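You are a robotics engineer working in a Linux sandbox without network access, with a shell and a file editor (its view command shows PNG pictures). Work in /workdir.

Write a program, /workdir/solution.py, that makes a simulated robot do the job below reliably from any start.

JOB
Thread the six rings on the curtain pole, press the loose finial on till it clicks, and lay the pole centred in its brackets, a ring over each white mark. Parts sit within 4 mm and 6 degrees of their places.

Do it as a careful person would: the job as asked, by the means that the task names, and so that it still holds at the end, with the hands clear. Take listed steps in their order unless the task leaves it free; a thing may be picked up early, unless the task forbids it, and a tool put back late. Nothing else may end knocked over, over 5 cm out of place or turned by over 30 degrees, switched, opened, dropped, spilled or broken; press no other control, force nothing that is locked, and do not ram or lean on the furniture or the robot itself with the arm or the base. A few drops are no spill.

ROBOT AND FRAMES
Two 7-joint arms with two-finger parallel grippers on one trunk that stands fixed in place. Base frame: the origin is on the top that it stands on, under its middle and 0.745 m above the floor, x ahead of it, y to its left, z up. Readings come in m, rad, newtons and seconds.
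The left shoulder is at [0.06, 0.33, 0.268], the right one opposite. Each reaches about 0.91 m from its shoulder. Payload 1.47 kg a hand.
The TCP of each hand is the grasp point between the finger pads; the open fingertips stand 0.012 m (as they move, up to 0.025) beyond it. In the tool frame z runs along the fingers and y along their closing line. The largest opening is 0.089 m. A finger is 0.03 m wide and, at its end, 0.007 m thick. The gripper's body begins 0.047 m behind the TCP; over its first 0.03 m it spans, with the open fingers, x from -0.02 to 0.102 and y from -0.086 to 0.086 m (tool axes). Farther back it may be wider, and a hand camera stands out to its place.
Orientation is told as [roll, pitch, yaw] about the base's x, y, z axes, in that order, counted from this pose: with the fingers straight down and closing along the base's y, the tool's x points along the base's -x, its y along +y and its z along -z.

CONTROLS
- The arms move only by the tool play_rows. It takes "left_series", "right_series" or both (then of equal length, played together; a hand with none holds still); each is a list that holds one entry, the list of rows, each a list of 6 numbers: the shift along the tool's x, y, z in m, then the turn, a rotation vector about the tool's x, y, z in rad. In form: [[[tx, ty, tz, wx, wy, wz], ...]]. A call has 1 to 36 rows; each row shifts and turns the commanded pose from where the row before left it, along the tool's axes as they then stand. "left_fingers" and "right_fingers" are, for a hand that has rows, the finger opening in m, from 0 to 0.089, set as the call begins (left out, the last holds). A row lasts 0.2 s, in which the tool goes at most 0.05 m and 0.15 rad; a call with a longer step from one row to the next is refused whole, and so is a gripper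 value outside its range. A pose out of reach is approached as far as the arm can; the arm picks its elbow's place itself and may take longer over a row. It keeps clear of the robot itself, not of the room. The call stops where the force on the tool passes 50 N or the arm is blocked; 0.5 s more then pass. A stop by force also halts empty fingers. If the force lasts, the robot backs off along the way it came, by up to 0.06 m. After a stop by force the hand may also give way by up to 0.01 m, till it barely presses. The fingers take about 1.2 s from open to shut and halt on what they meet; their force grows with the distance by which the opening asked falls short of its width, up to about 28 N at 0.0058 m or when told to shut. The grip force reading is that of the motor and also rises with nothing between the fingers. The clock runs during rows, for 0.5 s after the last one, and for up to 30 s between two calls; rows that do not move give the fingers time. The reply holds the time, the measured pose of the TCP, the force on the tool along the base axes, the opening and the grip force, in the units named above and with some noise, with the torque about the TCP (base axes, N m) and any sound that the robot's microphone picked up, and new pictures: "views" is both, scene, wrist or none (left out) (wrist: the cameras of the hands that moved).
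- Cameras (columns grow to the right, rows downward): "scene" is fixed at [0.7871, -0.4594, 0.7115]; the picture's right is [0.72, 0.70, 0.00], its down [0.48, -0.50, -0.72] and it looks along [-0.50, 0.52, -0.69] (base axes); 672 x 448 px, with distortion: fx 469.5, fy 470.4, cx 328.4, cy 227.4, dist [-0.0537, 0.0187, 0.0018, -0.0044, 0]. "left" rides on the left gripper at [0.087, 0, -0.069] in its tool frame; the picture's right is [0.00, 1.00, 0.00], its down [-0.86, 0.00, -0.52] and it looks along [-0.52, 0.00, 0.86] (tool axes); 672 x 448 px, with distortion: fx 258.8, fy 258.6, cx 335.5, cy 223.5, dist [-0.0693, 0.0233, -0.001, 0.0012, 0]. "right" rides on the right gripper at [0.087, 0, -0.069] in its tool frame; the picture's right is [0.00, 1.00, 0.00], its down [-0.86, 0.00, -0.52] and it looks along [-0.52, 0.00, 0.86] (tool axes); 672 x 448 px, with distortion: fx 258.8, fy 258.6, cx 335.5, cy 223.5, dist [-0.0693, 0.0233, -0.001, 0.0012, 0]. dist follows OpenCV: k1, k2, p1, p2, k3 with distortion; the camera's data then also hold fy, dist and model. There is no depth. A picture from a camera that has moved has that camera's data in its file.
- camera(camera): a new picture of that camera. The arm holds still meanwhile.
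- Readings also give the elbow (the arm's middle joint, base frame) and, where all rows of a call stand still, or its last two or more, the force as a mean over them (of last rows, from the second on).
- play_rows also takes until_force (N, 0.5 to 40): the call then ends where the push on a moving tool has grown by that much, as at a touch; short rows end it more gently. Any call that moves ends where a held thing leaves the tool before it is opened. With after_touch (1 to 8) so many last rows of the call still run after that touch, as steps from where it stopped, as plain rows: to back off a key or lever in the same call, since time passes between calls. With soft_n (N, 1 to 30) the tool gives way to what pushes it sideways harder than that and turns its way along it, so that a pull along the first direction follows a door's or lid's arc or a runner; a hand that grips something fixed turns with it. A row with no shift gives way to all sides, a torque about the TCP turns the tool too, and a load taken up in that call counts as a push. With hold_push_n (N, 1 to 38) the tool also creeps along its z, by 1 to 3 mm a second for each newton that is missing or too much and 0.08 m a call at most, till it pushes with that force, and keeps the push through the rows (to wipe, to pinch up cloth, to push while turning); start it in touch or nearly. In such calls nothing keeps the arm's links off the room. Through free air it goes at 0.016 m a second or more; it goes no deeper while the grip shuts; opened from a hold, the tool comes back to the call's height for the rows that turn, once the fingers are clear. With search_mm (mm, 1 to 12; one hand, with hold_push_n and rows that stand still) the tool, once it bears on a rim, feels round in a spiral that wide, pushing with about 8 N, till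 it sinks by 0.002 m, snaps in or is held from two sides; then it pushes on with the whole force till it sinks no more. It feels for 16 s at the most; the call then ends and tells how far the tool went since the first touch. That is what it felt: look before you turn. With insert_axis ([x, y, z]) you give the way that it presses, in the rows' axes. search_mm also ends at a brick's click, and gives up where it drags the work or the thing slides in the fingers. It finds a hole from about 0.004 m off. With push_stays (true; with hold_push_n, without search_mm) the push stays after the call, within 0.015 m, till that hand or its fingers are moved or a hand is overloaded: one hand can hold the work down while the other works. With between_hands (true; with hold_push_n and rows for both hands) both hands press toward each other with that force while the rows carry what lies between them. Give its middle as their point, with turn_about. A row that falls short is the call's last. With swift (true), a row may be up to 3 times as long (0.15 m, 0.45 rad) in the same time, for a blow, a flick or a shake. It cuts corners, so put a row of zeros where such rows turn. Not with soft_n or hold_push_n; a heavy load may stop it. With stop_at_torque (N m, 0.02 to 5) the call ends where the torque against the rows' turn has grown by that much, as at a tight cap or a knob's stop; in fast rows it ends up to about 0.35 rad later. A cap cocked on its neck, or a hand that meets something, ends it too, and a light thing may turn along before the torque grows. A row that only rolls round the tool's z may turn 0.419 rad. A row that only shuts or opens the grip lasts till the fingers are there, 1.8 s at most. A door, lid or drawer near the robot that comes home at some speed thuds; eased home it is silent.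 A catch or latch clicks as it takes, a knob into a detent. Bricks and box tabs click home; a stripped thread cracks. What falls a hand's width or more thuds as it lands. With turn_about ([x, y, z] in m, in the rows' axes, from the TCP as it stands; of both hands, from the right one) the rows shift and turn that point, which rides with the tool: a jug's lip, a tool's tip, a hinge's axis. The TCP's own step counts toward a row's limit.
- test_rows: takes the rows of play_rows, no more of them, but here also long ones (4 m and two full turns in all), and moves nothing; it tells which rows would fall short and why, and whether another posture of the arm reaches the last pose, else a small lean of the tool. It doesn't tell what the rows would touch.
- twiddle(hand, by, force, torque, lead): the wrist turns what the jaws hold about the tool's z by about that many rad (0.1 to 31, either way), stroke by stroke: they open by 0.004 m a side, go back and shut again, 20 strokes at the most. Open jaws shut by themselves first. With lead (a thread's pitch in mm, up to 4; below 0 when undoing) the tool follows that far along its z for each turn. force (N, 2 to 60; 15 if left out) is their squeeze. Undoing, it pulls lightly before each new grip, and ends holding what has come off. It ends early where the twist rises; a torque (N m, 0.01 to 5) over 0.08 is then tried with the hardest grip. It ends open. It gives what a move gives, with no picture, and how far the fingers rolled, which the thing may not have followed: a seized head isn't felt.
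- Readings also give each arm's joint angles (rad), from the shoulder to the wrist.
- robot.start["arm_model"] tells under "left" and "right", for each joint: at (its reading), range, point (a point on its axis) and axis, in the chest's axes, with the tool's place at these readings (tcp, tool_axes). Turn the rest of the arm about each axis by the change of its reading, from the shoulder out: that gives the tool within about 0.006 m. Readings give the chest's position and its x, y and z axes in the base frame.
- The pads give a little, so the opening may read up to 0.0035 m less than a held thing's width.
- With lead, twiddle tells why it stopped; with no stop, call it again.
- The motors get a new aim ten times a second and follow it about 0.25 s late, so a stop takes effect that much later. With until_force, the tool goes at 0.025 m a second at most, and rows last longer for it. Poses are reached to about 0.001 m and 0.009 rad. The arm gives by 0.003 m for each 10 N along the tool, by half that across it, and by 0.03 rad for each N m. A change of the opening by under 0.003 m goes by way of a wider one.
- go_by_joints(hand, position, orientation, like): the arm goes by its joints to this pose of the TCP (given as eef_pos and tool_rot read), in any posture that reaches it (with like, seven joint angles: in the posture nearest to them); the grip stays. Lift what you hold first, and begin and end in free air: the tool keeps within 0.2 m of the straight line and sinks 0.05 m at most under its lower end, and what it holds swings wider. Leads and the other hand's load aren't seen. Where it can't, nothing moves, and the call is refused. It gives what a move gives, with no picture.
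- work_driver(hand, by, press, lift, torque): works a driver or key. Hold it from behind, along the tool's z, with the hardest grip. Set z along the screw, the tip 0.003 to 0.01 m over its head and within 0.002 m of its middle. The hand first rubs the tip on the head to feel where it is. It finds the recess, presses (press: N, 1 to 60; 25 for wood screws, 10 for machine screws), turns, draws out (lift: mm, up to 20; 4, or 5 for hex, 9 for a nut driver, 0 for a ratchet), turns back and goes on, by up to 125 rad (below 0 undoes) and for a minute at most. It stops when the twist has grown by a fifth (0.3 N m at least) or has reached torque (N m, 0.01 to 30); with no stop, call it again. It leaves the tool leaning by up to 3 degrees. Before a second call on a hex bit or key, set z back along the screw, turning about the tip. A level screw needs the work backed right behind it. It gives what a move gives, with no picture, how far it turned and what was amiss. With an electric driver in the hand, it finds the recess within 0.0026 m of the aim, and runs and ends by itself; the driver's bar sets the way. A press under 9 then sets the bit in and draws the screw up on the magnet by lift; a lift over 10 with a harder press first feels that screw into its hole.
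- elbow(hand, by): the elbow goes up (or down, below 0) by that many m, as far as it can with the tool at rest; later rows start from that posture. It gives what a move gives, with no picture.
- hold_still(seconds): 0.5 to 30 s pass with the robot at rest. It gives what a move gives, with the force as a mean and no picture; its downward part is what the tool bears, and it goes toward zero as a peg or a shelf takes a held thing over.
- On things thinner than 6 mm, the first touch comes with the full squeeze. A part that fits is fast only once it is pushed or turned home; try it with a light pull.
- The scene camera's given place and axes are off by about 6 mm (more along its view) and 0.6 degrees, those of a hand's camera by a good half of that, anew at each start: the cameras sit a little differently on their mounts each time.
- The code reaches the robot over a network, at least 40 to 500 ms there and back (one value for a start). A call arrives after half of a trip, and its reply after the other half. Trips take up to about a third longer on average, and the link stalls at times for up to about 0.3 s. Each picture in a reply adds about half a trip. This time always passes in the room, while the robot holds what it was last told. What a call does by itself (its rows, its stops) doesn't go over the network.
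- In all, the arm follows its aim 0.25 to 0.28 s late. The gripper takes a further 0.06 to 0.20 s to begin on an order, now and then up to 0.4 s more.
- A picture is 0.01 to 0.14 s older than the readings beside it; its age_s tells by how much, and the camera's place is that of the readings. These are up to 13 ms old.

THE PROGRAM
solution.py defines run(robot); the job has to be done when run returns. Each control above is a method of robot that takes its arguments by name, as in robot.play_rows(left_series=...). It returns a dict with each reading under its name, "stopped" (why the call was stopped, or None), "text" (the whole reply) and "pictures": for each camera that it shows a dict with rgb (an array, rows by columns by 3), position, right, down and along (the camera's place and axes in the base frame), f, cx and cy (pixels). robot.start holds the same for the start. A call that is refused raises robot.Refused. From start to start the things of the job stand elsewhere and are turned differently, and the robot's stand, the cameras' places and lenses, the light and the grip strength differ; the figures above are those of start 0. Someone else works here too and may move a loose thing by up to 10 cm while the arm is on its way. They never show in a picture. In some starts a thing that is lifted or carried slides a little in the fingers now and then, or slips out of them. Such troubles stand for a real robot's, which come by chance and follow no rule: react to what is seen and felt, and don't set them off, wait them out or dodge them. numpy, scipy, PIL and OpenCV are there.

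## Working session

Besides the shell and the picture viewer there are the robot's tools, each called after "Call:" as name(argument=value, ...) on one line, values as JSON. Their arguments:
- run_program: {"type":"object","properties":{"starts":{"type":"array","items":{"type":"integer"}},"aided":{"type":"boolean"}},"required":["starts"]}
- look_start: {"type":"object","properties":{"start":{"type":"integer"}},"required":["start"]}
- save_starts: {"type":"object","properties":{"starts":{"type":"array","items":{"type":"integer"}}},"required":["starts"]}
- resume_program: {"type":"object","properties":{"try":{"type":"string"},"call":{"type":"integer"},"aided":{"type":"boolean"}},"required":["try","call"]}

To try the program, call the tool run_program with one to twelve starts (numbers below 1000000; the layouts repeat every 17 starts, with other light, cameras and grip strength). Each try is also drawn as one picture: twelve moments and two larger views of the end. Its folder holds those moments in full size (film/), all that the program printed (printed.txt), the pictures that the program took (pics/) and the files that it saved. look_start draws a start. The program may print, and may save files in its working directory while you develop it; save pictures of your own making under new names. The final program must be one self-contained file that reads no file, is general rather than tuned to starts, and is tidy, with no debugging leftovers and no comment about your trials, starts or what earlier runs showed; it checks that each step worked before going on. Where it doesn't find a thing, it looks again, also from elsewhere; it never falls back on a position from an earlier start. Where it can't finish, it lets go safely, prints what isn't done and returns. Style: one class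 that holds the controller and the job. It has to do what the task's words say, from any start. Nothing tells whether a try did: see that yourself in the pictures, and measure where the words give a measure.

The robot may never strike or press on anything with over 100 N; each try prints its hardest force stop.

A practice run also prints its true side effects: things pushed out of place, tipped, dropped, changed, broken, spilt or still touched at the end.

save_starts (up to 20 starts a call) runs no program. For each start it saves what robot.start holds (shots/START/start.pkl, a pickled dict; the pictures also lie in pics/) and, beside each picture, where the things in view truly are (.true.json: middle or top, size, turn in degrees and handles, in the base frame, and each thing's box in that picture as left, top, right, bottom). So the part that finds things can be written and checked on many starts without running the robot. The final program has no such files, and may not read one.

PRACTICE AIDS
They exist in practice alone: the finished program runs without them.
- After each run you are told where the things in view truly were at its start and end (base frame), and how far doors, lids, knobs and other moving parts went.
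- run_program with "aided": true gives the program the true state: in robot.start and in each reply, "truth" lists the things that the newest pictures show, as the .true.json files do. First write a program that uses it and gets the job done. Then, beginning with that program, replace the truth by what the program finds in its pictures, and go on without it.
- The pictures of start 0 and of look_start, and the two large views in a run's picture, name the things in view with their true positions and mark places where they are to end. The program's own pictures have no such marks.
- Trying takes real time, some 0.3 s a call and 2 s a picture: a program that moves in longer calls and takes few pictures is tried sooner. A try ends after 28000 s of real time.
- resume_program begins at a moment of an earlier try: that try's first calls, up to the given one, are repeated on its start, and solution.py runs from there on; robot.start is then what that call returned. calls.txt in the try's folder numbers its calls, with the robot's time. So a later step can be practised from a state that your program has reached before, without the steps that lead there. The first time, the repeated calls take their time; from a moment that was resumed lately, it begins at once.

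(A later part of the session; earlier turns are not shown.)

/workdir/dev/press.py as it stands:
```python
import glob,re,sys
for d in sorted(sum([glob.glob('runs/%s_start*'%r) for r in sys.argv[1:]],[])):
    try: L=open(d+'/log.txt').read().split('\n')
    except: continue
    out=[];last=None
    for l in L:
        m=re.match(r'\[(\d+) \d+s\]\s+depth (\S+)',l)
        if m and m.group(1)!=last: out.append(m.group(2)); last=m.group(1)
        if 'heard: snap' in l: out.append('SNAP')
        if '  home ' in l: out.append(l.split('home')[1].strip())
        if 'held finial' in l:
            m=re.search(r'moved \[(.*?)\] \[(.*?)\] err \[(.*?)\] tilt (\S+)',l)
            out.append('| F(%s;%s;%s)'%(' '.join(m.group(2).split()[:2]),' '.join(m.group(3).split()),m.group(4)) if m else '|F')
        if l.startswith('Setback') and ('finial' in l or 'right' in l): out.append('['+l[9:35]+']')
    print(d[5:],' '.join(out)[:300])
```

Call:
run_program(starts=[124,128,112,113,114,115,116,117,118,119,121,122], aided=true)

```text
start 124: the program ran to its end; ended at 792 s after 508 calls; force stops 0; side effects: none; picture: runs/048_start124/film.png
truly, at the start (base frame, m): curtain pole middle [0.531, -0.159, 0.037], turned 180.0 degrees; curtain ring middle [0.55, 0.19, 0.034], turned 0.0 degrees; curtain ring middle [0.508, 0.19, 0.034], turned 0.0 degrees; curtain ring middle [0.466, 0.19, 0.034], turned 0.0 degrees; curtain ring middle [0.424, 0.19, 0.034], turned 0.0 degrees; curtain ring middle [0.382, 0.19, 0.034], turned 0.0 degrees; curtain ring middle [0.34, 0.19, 0.034], turned 0.0 degrees; loose finial middle [0.534, -0.444, 0.037], turned -83.0 degrees; blue work board middle [0.445, -0.14, 0.018], turned 90.0 degrees; curtain batten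 middle [0.395, -0.14, 0.049], turned 90.0 degrees
truly, at the end (base frame, m): curtain pole middle [0.39, -0.158, 0.075], turned 180.0 degrees; curtain ring middle [0.39, -0.315, 0.064], turned -91.0 degrees; curtain ring middle [0.389, -0.23, 0.064], turned -90.0 degrees; curtain ring middle [0.391, -0.17, 0.064], turned -89.0 degrees; curtain ring middle [0.389, -0.11, 0.064], turned -92.0 degrees; curtain ring middle [0.39, -0.049, 0.064], turned -91.0 degrees; curtain ring middle [0.39, 0.035, 0.064], turned -90.0 degrees; loose finial middle [0.392, 0.08, 0.075], turned 180.0 degrees
Done: the pole lies centred in its brackets, with a ring over each mark.

start 128: the program ran to its end; ended at 717 s after 412 calls; force stops 0; side effects: none; picture: runs/048_start128/film.png
truly, at the start (base frame, m): curtain pole middle [0.481, -0.209, 0.037], turned 180.0 degrees; curtain ring middle [0.5, 0.14, 0.034], turned 0.0 degrees; curtain ring middle [0.458, 0.14, 0.034], turned 0.0 degrees; curtain ring middle [0.416, 0.14, 0.034], turned 0.0 degrees; curtain ring middle [0.374, 0.14, 0.034], turned 0.0 degrees; curtain ring middle [0.332, 0.14, 0.034], turned 0.0 degrees; curtain ring middle [0.29, 0.14, 0.034], turned 0.0 degrees; loose finial middle [0.451, -0.478, 0.037], turned 176.0 degrees; curtain batten middle [0.345, -0.19, 0.049], turned 90.0 degrees; blue work board middle [0.395, -0.19, 0.018], turned 90.0 degrees
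truly, at the end (base frame, m): curtain pole middle [0.345, -0.208, 0.075], turned 180.0 degrees; curtain ring middle [0.345, -0.365, 0.064], turned -91.0 degrees; curtain ring middle [0.345, -0.281, 0.064], turned -91.0 degrees; curtain ring middle [0.345, -0.221, 0.064], turned -91.0 degrees; curtain ring middle [0.345, -0.159, 0.064], turned -91.0 degrees; curtain ring middle [0.345, -0.1, 0.064], turned -91.0 degrees; curtain ring middle [0.346, -0.015, 0.064], turned -90.0 degrees; loose finial middle [0.345, 0.03, 0.075], turned 180.0 degrees
Done: the pole lies centred in its brackets, with a ring over each mark.

start 112: the program ran to its end; ended at 612 s after 445 calls; force stops 0; side effects: none; picture: runs/048_start112/film.png
truly, at the start (base frame, m): curtain pole middle [0.481, -0.159, 0.037], turned 180.0 degrees; curtain ring middle [0.5, 0.19, 0.034], turned 0.0 degrees; curtain ring middle [0.458, 0.19, 0.034], turned 0.0 degrees; curtain ring middle [0.416, 0.19, 0.034], turned 0.0 degrees; curtain ring middle [0.374, 0.19, 0.034], turned 0.0 degrees; curtain ring middle [0.332, 0.19, 0.034], turned 0.0 degrees; curtain ring middle [0.29, 0.19, 0.034], turned 0.0 degrees; loose finial middle [0.401, -0.561, 0.015], turned 13.0 degrees; curtain batten middle [0.345, -0.14, 0.049], turned 90.0 degrees; blue work board middle [0.395, -0.14, 0.018], turned 90.0 degrees
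truly, at the end (base frame, m): curtain pole middle [0.345, -0.159, 0.075], turned 180.0 degrees; curtain ring middle [0.343, -0.316, 0.064], turned -90.0 degrees; curtain ring middle [0.343, -0.231, 0.064], turned -90.0 degrees; curtain ring middle [0.344, -0.17, 0.064], turned -90.0 degrees; curtain ring middle [0.344, -0.11, 0.064], turned -91.0 degrees; curtain ring middle [0.343, -0.049, 0.064], turned -92.0 degrees; curtain ring middle [0.345, 0.035, 0.064], turned -90.0 degrees; loose finial middle [0.345, 0.08, 0.075], turned 180.0 degrees
Done: the pole lies centred in its brackets, with a ring over each mark.

start 113: the program ran to its end; ended at 649 s after 455 calls; force stops 0; side effects: none; picture: runs/048_start113/film.png
truly, at the start (base frame, m): curtain pole middle [0.481, -0.209, 0.037], turned 180.0 degrees; curtain ring middle [0.5, 0.14, 0.034], turned 0.0 degrees; curtain ring middle [0.458, 0.14, 0.034], turned 0.0 degrees; curtain ring middle [0.416, 0.14, 0.034], turned 0.0 degrees; curtain ring middle [0.374, 0.14, 0.034], turned 0.0 degrees; curtain ring middle [0.332, 0.14, 0.034], turned 0.0 degrees; curtain ring middle [0.29, 0.14, 0.034], turned 0.0 degrees; loose finial middle [0.416, -0.378, 0.037], turned -31.0 degrees; blue work board middle [0.395, -0.19, 0.018], turned 90.0 degrees; curtain batten middle [0.345, -0.19, 0.049], turned 90.0 degrees
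truly, at the end (base frame, m): curtain pole middle [0.344, -0.21, 0.075], turned 180.0 degrees; curtain ring middle [0.343, -0.366, 0.064], turned -90.0 degrees; curtain ring middle [0.345, -0.28, 0.064], turned -92.0 degrees; curtain ring middle [0.345, -0.222, 0.064], turned -91.0 degrees; curtain ring middle [0.343, -0.16, 0.064], turned -90.0 degrees; curtain ring middle [0.344, -0.102, 0.064], turned -89.0 degrees; curtain ring middle [0.345, -0.015, 0.064], turned -90.0 degrees; loose finial middle [0.345, 0.029, 0.075], turned 0.0 degrees
Done: the pole lies centred in its brackets, with a ring over each mark.

start 114: the program ran to its end; ended at 722 s after 419 calls; force stops 0; side effects: none; picture: runs/048_start114/film.png
truly, at the start (base frame, m): curtain pole middle [0.481, -0.109, 0.037], turned 180.0 degrees; curtain ring middle [0.5, 0.24, 0.034], turned 0.0 degrees; curtain ring middle [0.458, 0.24, 0.034], turned 0.0 degrees; curtain ring middle [0.416, 0.24, 0.034], turned 0.0 degrees; curtain ring middle [0.374, 0.24, 0.034], turned 0.0 degrees; curtain ring middle [0.332, 0.24, 0.034], turned 0.0 degrees; curtain ring middle [0.29, 0.24, 0.034], turned 0.0 degrees; loose finial middle [0.353, -0.439, 0.037], turned -96.0 degrees; curtain batten middle [0.345, -0.09, 0.049], turned 90.0 degrees; blue work board middle [0.395, -0.09, 0.018], turned 90.0 degrees
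truly, at the end (base frame, m): curtain pole middle [0.345, -0.107, 0.075], turned 180.0 degrees; curtain ring middle [0.346, -0.264, 0.064], turned -90.0 degrees; curtain ring middle [0.345, -0.18, 0.064], turned -90.0 degrees; curtain ring middle [0.346, -0.119, 0.064], turned -90.0 degrees; curtain ring middle [0.344, -0.06, 0.064], turned -89.0 degrees; curtain ring middle [0.344, 0.0, 0.064], turned -89.0 degrees; curtain ring middle [0.344, 0.086, 0.064], turned -90.0 degrees; loose finial middle [0.345, 0.132, 0.075], turned 180.0 degrees
Done: the pole lies centred in its brackets, with a ring over each mark.

start 115: the program ran to its end; ended at 589 s after 415 calls; force stops 0; side effects: none; picture: runs/048_start115/film.png
truly, at the start (base frame, m): curtain pole middle [0.531, -0.159, 0.037], turned 180.0 degrees; curtain ring middle [0.55, 0.19, 0.034], turned 0.0 degrees; curtain ring middle [0.508, 0.19, 0.034], turned 0.0 degrees; curtain ring middle [0.466, 0.19, 0.034], turned 0.0 degrees; curtain ring middle [0.424, 0.19, 0.034], turned 0.0 degrees; curtain ring middle [0.382, 0.19, 0.034], turned 0.0 degrees; curtain ring middle [0.34, 0.19, 0.034], turned 0.0 degrees; loose finial middle [0.324, -0.292, 0.037], turned 61.0 degrees; curtain batten middle [0.395, -0.14, 0.049], turned 90.0 degrees; blue work board middle [0.445, -0.14, 0.018], turned 90.0 degrees
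truly, at the end (base frame, m): curtain pole middle [0.396, -0.159, 0.075], turned 180.0 degrees; curtain ring middle [0.395, -0.315, 0.064], turned -91.0 degrees; curtain ring middle [0.394, -0.23, 0.064], turned -90.0 degrees; curtain ring middle [0.395, -0.17, 0.064], turned -91.0 degrees; curtain ring middle [0.394, -0.11, 0.064], turned -89.0 degrees; curtain ring middle [0.396, -0.05, 0.064], turned -90.0 degrees; curtain ring middle [0.395, 0.035, 0.064], turned -90.0 degrees; loose finial middle [0.396, 0.08, 0.075], turned 0.0 degrees
Done: the pole lies centred in its brackets, with a ring over each mark.

start 116: the program ran to its end; ended at 858 s after 482 calls; force stops 0; side effects: none; picture: runs/048_start116/film.png
truly, at the start (base frame, m): curtain pole middle [0.431, -0.159, 0.037], turned 180.0 degrees; curtain ring middle [0.45, 0.19, 0.034], turned 0.0 degrees; curtain ring middle [0.408, 0.19, 0.034], turned 0.0 degrees; curtain ring middle [0.366, 0.19, 0.034], turned 0.0 degrees; curtain ring middle [0.324, 0.19, 0.034], turned 0.0 degrees; curtain ring middle [0.282, 0.19, 0.034], turned 0.0 degrees; curtain ring middle [0.24, 0.19, 0.034], turned 0.0 degrees; loose finial middle [0.408, -0.508, 0.037], turned -84.0 degrees; curtain batten middle [0.295, -0.14, 0.049], turned 90.0 degrees; blue work board middle [0.345, -0.14, 0.018], turned 90.0 degrees
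truly, at the end (base frame, m): curtain pole middle [0.295, -0.158, 0.075], turned 180.0 degrees; curtain ring middle [0.294, -0.315, 0.064], turned -90.0 degrees; curtain ring middle [0.296, -0.231, 0.064], turned -90.0 degrees; curtain ring middle [0.296, -0.17, 0.064], turned -90.0 degrees; curtain ring middle [0.296, -0.11, 0.064], turned -91.0 degrees; curtain ring middle [0.294, -0.051, 0.064], turned -91.0 degrees; curtain ring middle [0.295, 0.035, 0.064], turned -90.0 degrees; loose finial middle [0.295, 0.081, 0.075], turned 0.0 degrees
Done: the pole lies centred in its brackets, with a ring over each mark.

start 117: the program ran to its end; ended at 585 s after 424 calls; force stops 0; side effects: none; picture: runs/048_start117/film.png
truly, at the start (base frame, m): curtain pole middle [0.531, -0.159, 0.037], turned 180.0 degrees; curtain ring middle [0.55, 0.19, 0.034], turned 0.0 degrees; curtain ring middle [0.508, 0.19, 0.034], turned 0.0 degrees; curtain ring middle [0.466, 0.19, 0.034], turned 0.0 degrees; curtain ring middle [0.424, 0.19, 0.034], turned 0.0 degrees; curtain ring middle [0.382, 0.19, 0.034], turned 0.0 degrees; curtain ring middle [0.34, 0.19, 0.034], turned 0.0 degrees; loose finial middle [0.412, -0.602, 0.028], turned 13.0 degrees; curtain batten middle [0.395, -0.14, 0.049], turned 90.0 degrees; blue work board middle [0.445, -0.14, 0.018], turned 90.0 degrees
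truly, at the end (base frame, m): curtain pole middle [0.394, -0.159, 0.075], turned 180.0 degrees; curtain ring middle [0.394, -0.315, 0.064], turned -91.0 degrees; curtain ring middle [0.394, -0.23, 0.064], turned -90.0 degrees; curtain ring middle [0.395, -0.17, 0.064], turned -92.0 degrees; curtain ring middle [0.395, -0.111, 0.064], turned -90.0 degrees; curtain ring middle [0.395, -0.05, 0.064], turned -90.0 degrees; curtain ring middle [0.394, 0.035, 0.064], turned -91.0 degrees; loose finial middle [0.395, 0.079, 0.075], turned 0.0 degrees
Done: the pole lies centred in its brackets, with a ring over each mark.

start 118: the program ran to its end; ended at 823 s after 447 calls; force stops 0; side effects: none; picture: runs/048_start118/film.png
truly, at the start (base frame, m): curtain pole middle [0.531, -0.059, 0.037], turned 180.0 degrees; curtain ring middle [0.55, 0.29, 0.034], turned 0.0 degrees; curtain ring middle [0.508, 0.29, 0.034], turned 0.0 degrees; curtain ring middle [0.466, 0.29, 0.034], turned 0.0 degrees; curtain ring middle [0.424, 0.29, 0.034], turned 0.0 degrees; curtain ring middle [0.382, 0.29, 0.034], turned 0.0 degrees; curtain ring middle [0.34, 0.29, 0.034], turned 0.0 degrees; loose finial middle [0.481, -0.382, 0.037], turned 139.0 degrees; curtain batten middle [0.395, -0.04, 0.049], turned 90.0 degrees; blue work board middle [0.445, -0.04, 0.018], turned 90.0 degrees
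truly, at the end (base frame, m): curtain pole middle [0.395, -0.057, 0.075], turned 180.0 degrees; curtain ring middle [0.394, -0.215, 0.064], turned -91.0 degrees; curtain ring middle [0.395, -0.13, 0.064], turned -89.0 degrees; curtain ring middle [0.395, -0.07, 0.064], turned -91.0 degrees; curtain ring middle [0.395, -0.01, 0.064], turned -91.0 degrees; curtain ring middle [0.394, 0.048, 0.064], turned -88.0 degrees; curtain ring middle [0.395, 0.135, 0.064], turned -91.0 degrees; loose finial middle [0.395, 0.182, 0.075], turned 180.0 degrees
Done: the pole lies centred in its brackets, with a ring over each mark.

start 119: the program ran to its end; ended at 677 s after 452 calls; force stops 0; side effects: none; picture: runs/048_start119/film.png
truly, at the start (base frame, m): curtain pole middle [0.431, -0.109, 0.037], turned 180.0 degrees; curtain ring middle [0.45, 0.24, 0.034], turned 0.0 degrees; curtain ring middle [0.408, 0.24, 0.034], turned 0.0 degrees; curtain ring middle [0.366, 0.24, 0.034], turned 0.0 degrees; curtain ring middle [0.324, 0.24, 0.034], turned 0.0 degrees; curtain ring middle [0.282, 0.24, 0.034], turned 0.0 degrees; curtain ring middle [0.24, 0.24, 0.034], turned 0.0 degrees; loose finial middle [0.21, -0.149, 0.037], turned 146.0 degrees; blue work board middle [0.345, -0.09, 0.018], turned 90.0 degrees; curtain batten middle [0.295, -0.09, 0.049], turned 90.0 degrees
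truly, at the end (base frame, m): curtain pole middle [0.293, -0.108, 0.075], turned -180.0 degrees; curtain ring middle [0.291, -0.265, 0.065], turned -88.0 degrees; curtain ring middle [0.291, -0.18, 0.064], turned -89.0 degrees; curtain ring middle [0.291, -0.12, 0.065], turned -89.0 degrees; curtain ring middle [0.293, -0.06, 0.064], turned -90.0 degrees; curtain ring middle [0.293, -0.001, 0.064], turned -89.0 degrees; curtain ring middle [0.292, 0.085, 0.064], turned -89.0 degrees
Done: the pole lies centred in its brackets, with a ring over each mark.

start 121: the program ran to its end; ended at 795 s after 547 calls; force stops 0; side effects: none; picture: runs/048_start121/film.png
truly, at the start (base frame, m): curtain pole middle [0.531, -0.159, 0.037], turned 180.0 degrees; curtain ring middle [0.55, 0.19, 0.034], turned 0.0 degrees; curtain ring middle [0.508, 0.19, 0.034], turned 0.0 degrees; curtain ring middle [0.466, 0.19, 0.034], turned 0.0 degrees; curtain ring middle [0.424, 0.19, 0.034], turned 0.0 degrees; curtain ring middle [0.382, 0.19, 0.034], turned 0.0 degrees; curtain ring middle [0.34, 0.19, 0.034], turned 0.0 degrees; loose finial middle [0.351, -0.498, 0.037], turned 25.0 degrees; curtain batten middle [0.395, -0.14, 0.049], turned 90.0 degrees; blue work board middle [0.445, -0.14, 0.018], turned 90.0 degrees
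truly, at the end (base frame, m): curtain pole middle [0.396, -0.159, 0.075], turned 180.0 degrees; curtain ring middle [0.395, -0.314, 0.064], turned -89.0 degrees; curtain ring middle [0.394, -0.232, 0.064], turned -91.0 degrees; curtain ring middle [0.395, -0.17, 0.064], turned -90.0 degrees; curtain ring middle [0.396, -0.11, 0.064], turned -90.0 degrees; curtain ring middle [0.394, -0.049, 0.064], turned -89.0 degrees; curtain ring middle [0.394, 0.033, 0.064], turned -90.0 degrees; loose finial middle [0.396, 0.079, 0.075], turned 0.0 degrees
Setback: the pole is not seated in its brackets.
Done: the pole lies centred in its brackets, with a ring over each mark.

start 122: the program ran to its end; ended at 793 s after 469 calls; force stops 0; side effects: none; picture: runs/048_start122/film.png
truly, at the start (base frame, m): curtain pole middle [0.481, -0.159, 0.037], turned 180.0 degrees; curtain ring middle [0.5, 0.19, 0.034], turned 0.0 degrees; curtain ring middle [0.458, 0.19, 0.034], turned 0.0 degrees; curtain ring middle [0.416, 0.19, 0.034], turned 0.0 degrees; curtain ring middle [0.374, 0.19, 0.034], turned 0.0 degrees; curtain ring middle [0.332, 0.19, 0.034], turned 0.0 degrees; curtain ring middle [0.29, 0.19, 0.034], turned 0.0 degrees; loose finial middle [0.284, -0.431, 0.037], turned -26.0 degrees; blue work board middle [0.395, -0.14, 0.018], turned 90.0 degrees; curtain batten middle [0.345, -0.14, 0.049], turned 90.0 degrees
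truly, at the end (base frame, m): curtain pole middle [0.345, -0.159, 0.075], turned -180.0 degrees; curtain ring middle [0.344, -0.315, 0.064], turned -88.0 degrees; curtain ring middle [0.346, -0.23, 0.064], turned -91.0 degrees; curtain ring middle [0.346, -0.17, 0.064], turned -89.0 degrees; curtain ring middle [0.346, -0.11, 0.064], turned -90.0 degrees; curtain ring middle [0.345, -0.049, 0.064], turned -90.0 degrees; curtain ring middle [0.345, 0.036, 0.064], turned -90.0 degrees; loose finial middle [0.344, 0.08, 0.075], turned 0.0 degrees
Done: the pole lies centred in its brackets, with a ring over each mark.
```

```bash
cd /workdir; python3 dev/press.py 048; grep MOVED runs/048*/log.txt | cut -c1-200; sed -n '/home/,$p' runs/048_start124/log.txt | cut -c1-200
```

```text
048_start112 | F(0. 0.9;-1.8 0.5 0.1;73.1/73) | F(0.2 -1.1;-1. 0.8 -1.2;148.9/148) SNAP True 3 [0.1, 0.7, -1.2]
048_start113 | F(3.3 -1.2;-2.8 0.8 0.;30.3/31) | F(-2.9 0.6;-0.8 -0.7 -1.3;91.1/91) SNAP True 3 [0.2, 0.7, -0.7]
048_start114 | F(2.1 3.8;0.4 0.3 0.2;25.6/28) | F(-1. -0.9;-0.2 0.5 -0.1;89.4/89) SNAP True 3 [0.1, 1.2, -1.6]
048_start115 | F(2. 0.9;-1.8 -0.5 -0.4;27.6/29) | F(-3. 3.2;-0.5 0.2 -2.6;91.4/91) SNAP True 3 [-0.5, 0.8, -1.6]
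048_start116 | F(1.6 2.3;-1.1 0. -0.7;27.5/30) | F(-1.4 -1.3;1.5 -0.7 -0.1;89.8/90) SNAP True 3 [-0.4, 0.3, 0.2]
048_start117 | F(0.7 1.6;-1.9 0.8 0.4;27.9/30) | F(-0.4 -0.9;0.8 -0.3 -0.6;89.7/90) SNAP True 3 [0.1, 0.6, -2.2]
048_start118 | F(2.5 -1.;-2. -0.1 -0.3;29.9/30) | F(-1.8 0.8;-1. -0.1 -0.9;90.6/90) SNAP True 3 [-0.2, 0.4, -1.7]
048_start119 | F(2.6 -0.6;-1.4 0.4 0.6;29.0/28) | F(-1.3 1.6;-1.5 -0.4 0.;99.7/99) SNAP True 3 [0.9, -0.3, -0.4]
048_start121 | F(1.4 -1.;-0.9 0.5 0.5;30.5/30) | F(-1.2 1.4;-0.8 0.8 -0.5;90.1/90) SNAP True 3 [0.3, -0.2, -1.6]
048_start122 | F(3.1 -1.8;-0.3 -0.7 0.2;29.9/29) | F(-2.7 1.1;0. -1.4 -0.2;99.3/99) SNAP True 3 [0.6, -1.0, -0.5]
048_start124 | F(2.1 0.5;-1.1 -0.1 -0.5;29.5/30) | F(-1.7 0.9;0.3 -0.1 0.3;89.7/89) SNAP True 3 [0.0, 0.2, -1.5]
048_start128 | F(2.9 -0.9;-2.8 1.1 -0.3;29.9/31) | F(-1.2 0.3;-1.5 -0.9 -0.5;91.5/90) SNAP True 3 [0.2, 0.9, -1.4]
runs/048_start113/log.txt:[312 461s] MOVED curtain batten [0.345, -0.19, 0.049] [0.344, -0.19, 0.049] 90.0
runs/048_start114/log.txt:[312 547s] MOVED curtain batten [0.345, -0.09, 0.049] [0.344, -0.09, 0.049] 90.0
runs/048_start116/log.txt:[322 587s] MOVED curtain batten [0.295, -0.14, 0.049] [0.294, -0.14, 0.049] 90.0
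runs/048_start117/log.txt:[317 448s] MOVED curtain batten [0.395, -0.14, 0.049] [0.394, -0.14, 0.049] 90.0
runs/048_start119/log.txt:[315 482s] MOVED curtain batten [0.295, -0.09, 0.049] [0.294, -0.09, 0.049] 90.0
runs/048_start122/log.txt:[311 541s] MOVED curtain batten [0.345, -0.14, 0.049] [0.344, -0.14, 0.049] 90.0
runs/048_start124/log.txt:[322 516s] MOVED curtain batten [0.395, -0.14, 0.049] [0.393, -0.14, 0.049] 90.0
runs/048_start124/log.txt:[351 558s] MOVED curtain batten [0.393, -0.14, 0.049] [0.391, -0.14, 0.049] 90.0
runs/048_start128/log.txt:[320 563s] MOVED curtain batten [0.345, -0.19, 0.049] [0.344, -0.19, 0.049] 90.0
[168 263s]   home True 3 [0.0, 0.2, -1.5]
[188 295s]   batten [ 0.6  0.4 -0.1] 0.96
[188 295s]  held pole tip moved [ 10.9  -0.2 -12.2] err [0.6 0.4 0.7] tilt 92.4/92 yaw 88.1/-7.0
[191 298s]  held pole tip moved [-0.5  0.4  0.4] err [1.2 0.5 0.8] tilt 89.9/90 yaw 89.6/0.0
[200 318s] lay [-0.4 31.7 76.1] rings [-34.9   7.1  49.1  91.1 133.1 175.1] [-34.5   6.2  49.   90.8 132.3 175.8]
[209 327s]   batten [-1.  -0.5  0.2] 0.74
[209 327s] inspect [ 394.5 -140.1   -3. ] shift 31.2 err [-0.  -0.9  0.6] tilt 89.9/90 yaw 89.8/0.0
    y [ -2.6  39.2  80.9 123.6 165.8 208.3] skew [3.3 1.6 1.9 0.6 0.8 2.2] roll [160. 159. 158. 158. 157. 152.] sc [76, 68, 77, 84, 70, 85]
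    T [ -2.9  39.1  81.1 123.1 166.1 208.1] yaw [-87.0, -89.0, -90.0, -90.0, -90.0, -90.0] tilt [160, 159, 159, 158, 157, 156]
[216 341s]     shut right 7.1
[232 361s]   batten [ 0.2 -0.   0. ] 0.77
[232 361s] inspect [ 394.7 -140.1   -2.6] shift 31.2 err [ 0.2 -0.9  0.7] tilt 89.9/90 yaw 89.8/0.0
    y [-138.1   39.2   80.9  123.6  165.8  208.2] skew [2.5 2.  2.2 0.4 0.1 0.7] roll [154. 158. 158. 157. 156. 154.] sc [75, 67, 76, 83, 68, 84]
    T [-137.9   39.1   81.1  123.1  166.1  208.1] yaw [-89.0, -89.0, -90.0, -90.0, -90.0, -90.0] tilt [156, 159, 158, 158, 157, 156]
[244 384s] round ('left', np.float64(-0.02899999999999993), 0)
[245 385s]     shut left 15.6
[255 398s]   batten [ 0.8  0.7 -0.2] 0.96
[255 398s]  held pole tip moved [2.  0.9 0.2] err [0.1 1.  1.4] tilt 90.2/90 yaw 89.4/-1.0
[258 401s]  held pole tip moved [-0.1  0.2 -1.1] err [0.5 0.9 0.5] tilt 90.2/90 yaw 90.0/0.0
[267 418s] lay [-0.2 -0.2 76.1] rings [-169.3    7.9   49.7   92.3  134.6  177. ] [-169.3    6.4   49.    91.6  132.7  175.8]
[276 428s]   batten [-0.6 -0.7  0.2] 0.76
[276 428s] inspect [ 394.9 -140.1   -3.1] shift -0.6 err [-0.8 -0.7  0.4] tilt 90.0/90 yaw 89.7/0.0
    y [-170.2    7.5   49.3   91.2  133.8  176.2] skew [1.5 1.3 0.4 1.7 0.6 2.6] roll [158. 158. 156. 156. 158. 152.] sc [65, 75, 71, 76, 78, 69]
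    T [-169.9    7.1   49.1   91.1  134.1  176.1] yaw [-90.0, -90.0, -90.0, -90.0, -90.0, -90.0] tilt [157, 157, 157, 157, 157, 157]
[284 442s] round ('right', np.float64(-0.02899999999999993), 0)
[288 449s]     shut right 15.2
[296 465s]     shut right 15.6
[304 482s]     shut right 15.5
[312 498s]     shut right 15.6
[322 516s] MOVED curtain batten [0.395, -0.14, 0.049] [0.393, -0.14, 0.049] 90.0
[329 523s]   batten [-2.7 -0.2 -0.3] 0.76
[329 523s] inspect [ 392.3 -140.3   -7.5] shift -1.0 err [-0.4 -0.3  0.5] tilt 90.0/90 yaw 89.7/180.0
    y [-170.4    7.1   48.7   90.8  133.   175.8] skew [0.4 1.  0.7 1.4 2.4 2.3] roll [ -3. -13. -13. -13. -13. -13.] sc [68, 81, 73, 79, 78, 71]
    T [-169.7    7.3   49.3   91.3  133.3  175.3] yaw [-90.0, -90.0, -90.0, -90.0, -90.0, -90.0] tilt [2, 2, 0, 10, 17, 18]
[337 537s] round ('right', np.float64(-0.02899999999999993), 0)
[341 542s]     shut right 15.6
[351 558s] MOVED curtain batten [0.393, -0.14, 0.049] [0.391, -0.14, 0.049] 90.0
[358 566s]   batten [-1.5 -0.  -0.1] 0.76
[358 566s] inspect [ 390.7 -140.3   -8.9] shift 0.6 err [-0.4 -0.8  0.3] tilt 90.0/90 yaw 89.5/180.0
    y [-168.8    8.7   50.6   92.4  135.1  177.4] skew [0.9 0.5 0.1 2.1 0.5 0.4] roll [3. 3. 3. 1. 3. 3.] sc [69, 79, 67, 78, 78, 72]
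    T [-168.7    8.3   50.3   93.3  135.3  177.3] yaw [-90.0, -90.0, -90.0, -90.0, -90.0, -90.0] tilt [5, 5, 5, 2, 0, 0]
[365 580s]     shut right 6.8
[380 602s]     shut right 6.9
[394 626s]     shut right 7.3
[408 648s]     shut right 7.2
[422 670s]     shut right 7.1
[436 691s]     shut right 7.3
[453 711s]   batten [-0.1  0.1  0. ] 0.77
[453 711s] inspect [ 390.7 -140.3   -8.7] shift 0.5 err [-0.5 -0.8  0.2] tilt 90.0/90 yaw 89.5/180.0
    y [-175.6  -90.   -30.1   30.1   90.4  175.4] skew [1.  0.7 1.4 1.2 0.8 2. ] roll [ 1.  2.  1.  1. -6.  1.] sc [69, 77, 80, 81, 79, 71]
    T [-174.7  -89.7  -29.7   30.3   90.3  175.3] yaw [-91.0, -90.0, -89.0, -92.0, -91.0, -90.0] tilt [3, 3, 3, 2, 6, 16]
[460 723s]     shut right 7.2
[477 746s]   batten [ 0.2 -0.2  0. ] 0.78
[477 746s] inspect [ 390.9 -140.4   -8.6] shift 0.5 err [-0.3 -0.9  0.2] tilt 90.0/90 yaw 89.5/180.0
    y [-175.5  -90.2  -29.8   30.1   90.6  175.4] skew [1.6 0.5 1.1 1.3 1.1 1.4] roll [ -3.   3.  -3.  -3.  -3. -13.] sc [68, 77, 80, 81, 78, 70]
    T [-174.6  -89.6  -29.6   30.4   91.4  175.4] yaw [-91.0, -90.0, -89.0, -92.0, -91.0, -90.0] tilt [3, 2, 3, 2, 3, 17]
[485 760s]     shut right 7.1
[502 782s]   batten [-0.1  0.1 -0. ] 0.77
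[502 782s] inspect [ 390.8 -140.3   -8.8] shift 0.9 err [-0.3 -0.4  0.3] tilt 90.0/90 yaw 89.5/180.0
    y [-175.2  -90.1  -29.9   30.    90.7  174.9] skew [1.2 0.2 1.1 1.4 1.1 0.9] roll [-2. -2. -2. -4. -3. -2.] sc [69, 78, 80, 82, 78, 70]
    T [-174.7  -89.7  -29.7   30.3   91.3  175.3] yaw [-91.0, -90.0, -89.0, -92.0, -91.0, -90.0] tilt [0, 0, 0, 2, 4, 0]
Done: the pole lies centred in its brackets, with a ring over each mark.
```

```bash
cd /workdir && sed -n '/home/,$p' runs/048_start121/log.txt | cut -c1-200 | head -50; echo; sed -n '/home/,$p' runs/048_start119/log.txt | cut -c1-200 | grep -v shut
```

```text
[164 242s]   home True 3 [0.3, -0.2, -1.6]
[184 273s]   batten [ 0.6 -0.2 -0.1] 0.93
[184 273s]  held pole tip moved [ 10.7   0.9 -14.8] err [ 0.1 -0.1  1.1] tilt 92.1/92 yaw 88.4/-6.0
[187 276s]  held pole tip moved [1.1 0.3 0.6] err [0.7 0.  0.6] tilt 89.9/90 yaw 89.9/0.0
[196 293s] lay [-0.5 30.9 76.4] rings [-34.4   7.6  49.6  91.6 133.6 175.6] [-34.6   5.9  49.3  91.2 133.1 175.7]
[205 301s]   batten [-0.6  0.7  0.1] 0.78
[205 301s] inspect [ 394.9 -139.7    0.7] shift 30.6 err [-0.  -0.1  0.4] tilt 90.0/90 yaw 90.1/0.0
    y [ -4.3  37.9  79.7 122.9 164.4 207.3] skew [1.1 0.9 2.2 1.3 1.8 1.3] roll [158. 158. 158. 159. 158. 158.] sc [77, 70, 77, 80, 69, 80]
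    T [ -4.3  37.7  79.7 121.7 163.7 206.7] yaw [-90.0, -90.0, -90.0, -90.0, -92.0, -92.0] tilt [159, 159, 159, 159, 159, 159]
[212 313s]     shut right 7.4
[228 333s]   batten [-0.  0.  0.] 0.76
[228 333s] inspect [ 394.9 -139.6    1.2] shift 30.5 err [ 0.1 -0.1  0.4] tilt 90.0/90 yaw 90.0/0.0
    y [-137.2   37.9   79.6  123.1  164.6  207.5] skew [2.4 0.9 2.7 2.  1.5 0.8] roll [154. 161. 162. 165. 165. 166.] sc [74, 64, 73, 79, 65, 80]
    T [-137.4   37.6   79.6  121.6  163.6  206.6] yaw [-89.0, -90.0, -90.0, -90.0, -92.0, -92.0] tilt [156, 162, 164, 166, 167, 167]
[239 350s] round ('left', np.float64(-0.02899999999999993), 0)
[240 352s]     shut left 15.8
[250 363s]   batten [ 0.8 -0.8 -0.1] 0.90
[250 363s]  held pole tip moved [-0.8 -0.8  0.3] err [ 0.  -0.3  0.4] tilt 90.1/90 yaw 90.0/0.0
[253 366s]  held pole tip moved [ 0.1 -0.  -0.2] err [ 0.3 -0.7  0.9] tilt 90.1/90 yaw 90.0/0.0
[262 383s] lay [-0.2 -0.1 75.9] rings [-167.7    7.4   49.    92.5  134.1  176.9] [-167.2    6.9   51.7   91.4  134.4  177.3]
[271 392s]   batten [-0.7  0.5  0.1] 0.75
[271 392s] inspect [ 394.9 -139.9    1.3] shift -0.6 err [-0.8 -0.5  0.4] tilt 90.1/90 yaw 90.1/0.0
    y [-167.7    7.2   48.5   91.1  133.1  175.6] skew [2.4 0.6 2.1 1.9 2.  2.6] roll [156. 163. 165. 165. 166. 166.] sc [64, 75, 70, 76, 74, 71]
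    T [-168.1    6.9   48.9   90.9  132.9  175.9] yaw [-89.0, -90.0, -90.0, -90.0, -91.0, -91.0] tilt [156, 164, 166, 168, 168, 168]
[279 406s] round ('right', np.float64(-0.02899999999999993), 0)
[283 412s]     shut right 15.5
[291 428s]     shut right 15.7
[299 445s]     shut right 15.5
[307 460s]     shut right 15.4
[324 484s]   batten [-0.1 -0.  -0. ] 0.75
[324 484s] inspect [ 394.9 -139.9    0.9] shift 2.0 err [-0.9  0.1  0.2] tilt 90.0/90 yaw 90.1/180.0
    y [-164.8   10.    52.    94.   136.1  178. ] skew [1.4 0.1 0.4 1.7 1.5 3.7] roll [-2. -2. -2. -1. -2. -2.] sc [68, 78, 68, 77, 74, 73]
    T [-165.1    9.9   51.9   93.9  135.9  177.9] yaw [-90.0, -90.0, -90.0, -90.0, -90.0, -90.0] tilt [1, 1, 1, 1, 1, 1]
[332 497s] round ('right', np.float64(-0.02899999999999993), 0)
[336 502s]     shut right 15.6
[353 522s]   batten [-0.   0.1 -0. ] 0.75
[353 522s] inspect [ 394.9 -139.7    0.5] shift 1.2 err [-0.3  0.4  0.2] tilt 90.1/90 yaw 90.1/180.0
    y [-166.     8.7   50.6   92.5  134.5  176.8] skew [2.4 0.6 1.  3.1 2.2 3.4] roll [-1.  0. -1. -2. -1. -1.] sc [68, 77, 70, 76, 74, 73]
    T [-166.3    8.7   50.7   92.7  134.7  176.7] yaw [-90.0, -90.0, -90.0, -90.0, -90.0, -90.0] tilt [1, 0, 0, 0, 0, 0]
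[360 535s]     shut right 6.6
[374 555s]     shut right 7.4
[388 576s]     shut right 7.1
[402 597s]     shut right 7.2
[416 617s]     shut right 7.3
[430 637s]     shut right 7.2
[447 657s]   batten [ 0.  -0.2  0. ] 0.78
Setback: the pole is not seated in its brackets.
[462 678s] pole [ 0.5  1.7 74.3] err [ 0.4  0.7 -0.7] tilt 90.0/90 yaw 90.1/180.0
[470 691s] round ('left', np.float64(-0.0009999999999999037), 0)
[471 692s]     shut left 15.2

[160 242s]   home True 3 [0.9, -0.3, -0.4]
[181 274s]   batten [-0.1 -0.4 -0.1] 0.97
[181 274s]  held pole tip moved [ 0.4 -1.2  1.1] err [ 0.8 -0.4  1.4] tilt 89.7/90 yaw 90.3/1.0
[184 277s]  held pole tip moved [-0.9 -0.1 -0.4] err [ 1.  -0.5  0.7] tilt 89.8/90 yaw 90.4/1.0
[193 295s] lay [-0.1 31.1 75.5] rings [-31.6  10.4  52.4  94.4 136.4 178.4] [-31.1  10.3  52.4  93.9 136.7 179.2]
[201 303s]   batten [-0.2  0.4  0. ] 0.78
[201 303s] inspect [294.8 -89.8   2.7] shift 31.5 err [0.4 0.8 0.5] tilt 90.0/90 yaw 90.2/0.0
    y [ -0.1  41.8  83.8 126.4 168.7 211.7] skew [0.9 1.2 1.6 0.3 0.4 1. ] roll [156. 156. 156. 156. 157. 155.] sc [76, 69, 74, 80, 66, 81]
    T [ -0.2  41.8  83.8 125.8 168.8 210.8] yaw [-90.0, -91.0, -91.0, -90.0, -90.0, -90.0] tilt [157, 157, 157, 157, 157, 157]
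[224 334s]   batten [ 0. -0.  0.] 0.80
[224 334s] inspect [294.9 -89.8   3.2] shift 31.4 err [0.4 0.6 0.6] tilt 90.0/90 yaw 90.2/0.0
    y [-137.5   42.1   84.   126.5  168.8  211.6] skew [2.6 1.3 1.  0.7 0.8 1.2] roll [155. 156. 157. 156. 157. 154.] sc [72, 70, 73, 80, 67, 82]
    T [-137.2   41.8   83.8  125.8  168.8  210.8] yaw [-89.0, -91.0, -91.0, -90.0, -90.0, -90.0] tilt [162, 157, 157, 157, 157, 157]
[237 356s] round ('left', np.float64(-0.026999999999999927), 0)
[248 369s]   batten [ 0.1 -0.4 -0. ] 0.97
[248 369s]  held pole tip moved [ 0.1 -0.7 -0.9] err [-0.  -0.7  0.8] tilt 90.2/90 yaw 90.4/0.0
[251 371s]  held pole tip moved [ 0.   0.5 -0.6] err [-0.1  0.5 -0.2] tilt 90.3/90 yaw 90.4/0.0
[260 388s] lay [ 0.4 -0.5 75.3] rings [-168.9   10.7   52.7   95.1  137.5  180.3] [-168.3   10.5   53.5   95.5  137.7  182.4]
[268 398s]   batten [-0.2  0.5  0. ] 0.79
[268 398s] inspect [294.8 -89.7   2.9] shift -0.7 err [-0.2  0.6  0.5] tilt 90.0/90 yaw 90.0/0.0
    y [-169.3    9.9   51.2   93.5  136.9  178.6] skew [0.9 2.  1.9 2.1 1.9 1.9] roll [164. 156. 156. 156. 157. 155.] sc [68, 73, 74, 74, 74, 70]
    T [-169.3    9.7   51.7   93.7  135.7  178.7] yaw [-90.0, -91.0, -91.0, -90.0, -90.0, -90.0] tilt [164, 158, 157, 158, 158, 157]
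[277 413s] round ('right', np.float64(-0.026999999999999927), 0)
[315 482s] MOVED curtain batten [0.295, -0.09, 0.049] [0.294, -0.09, 0.049] 90.0
[321 488s]   batten [-0.6 -0.2 -0.1] 0.78
[321 488s] inspect [294.1 -89.8   1.8] shift 0.7 err [ 0.6 -0.2  0.6] tilt 90.0/90 yaw 90.2/-180.0
    y [-167.7   11.1   53.    95.4  137.9  180.2] skew [0.4 0.3 0.8 1.6 0.5 1.8] roll [-21.   5.   4. -17. -21. -22.] sc [68, 77, 72, 77, 76, 72]
    T [-168.2   10.8   52.8   95.8  137.8  179.8] yaw [-90.0, -90.0, -90.0, -90.0, -90.0, -90.0] tilt [10, 5, 5, 20, 22, 22]
[329 502s] round ('right', np.float64(-0.026999999999999927), 0)
[350 529s]   batten [-0.5  0.1  0.1] 0.80
[350 529s] inspect [293.6 -89.7   3.5] shift 0.5 err [ 0.1 -0.2  0.3] tilt 90.0/90 yaw 90.2/-180.0
    y [-167.9   11.1   52.7   95.4  137.5  180.6] skew [0.6 0.5 1.4 0.7 0.8 0.4] roll [3. 3. 3. 3. 3. 3.] sc [71, 79, 76, 75, 77, 71]
    T [-168.3   10.7   52.7   94.7  136.7  179.7] yaw [-90.0, -90.0, -90.0, -90.0, -90.0, -90.0] tilt [32, 28, 28, 3, 1, 1]
[446 667s]   batten [-0.  -0.1 -0. ] 0.80
[446 667s] inspect [293.6 -89.8   3.5] shift 0.7 err [ 0.1 -0.2  0.4] tilt 90.0/90 yaw 90.3/-180.0
    y [-174.5  -90.2  -30.3   30.    89.3  175.7] skew [2.8 0.4 1.7 0.8 1.5 1.2] roll [-1. -1. -1.  0. -1. -1.] sc [70, 79, 72, 80, 77, 71]
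    T [-175.2  -90.2  -30.2   29.8   88.8  174.8] yaw [-88.0, -89.0, -89.0, -90.0, -89.0, -89.0] tilt [28, 20, 25, 0, 0, 0]
Done: the pole lies centred in its brackets, with a ring over each mark.
```

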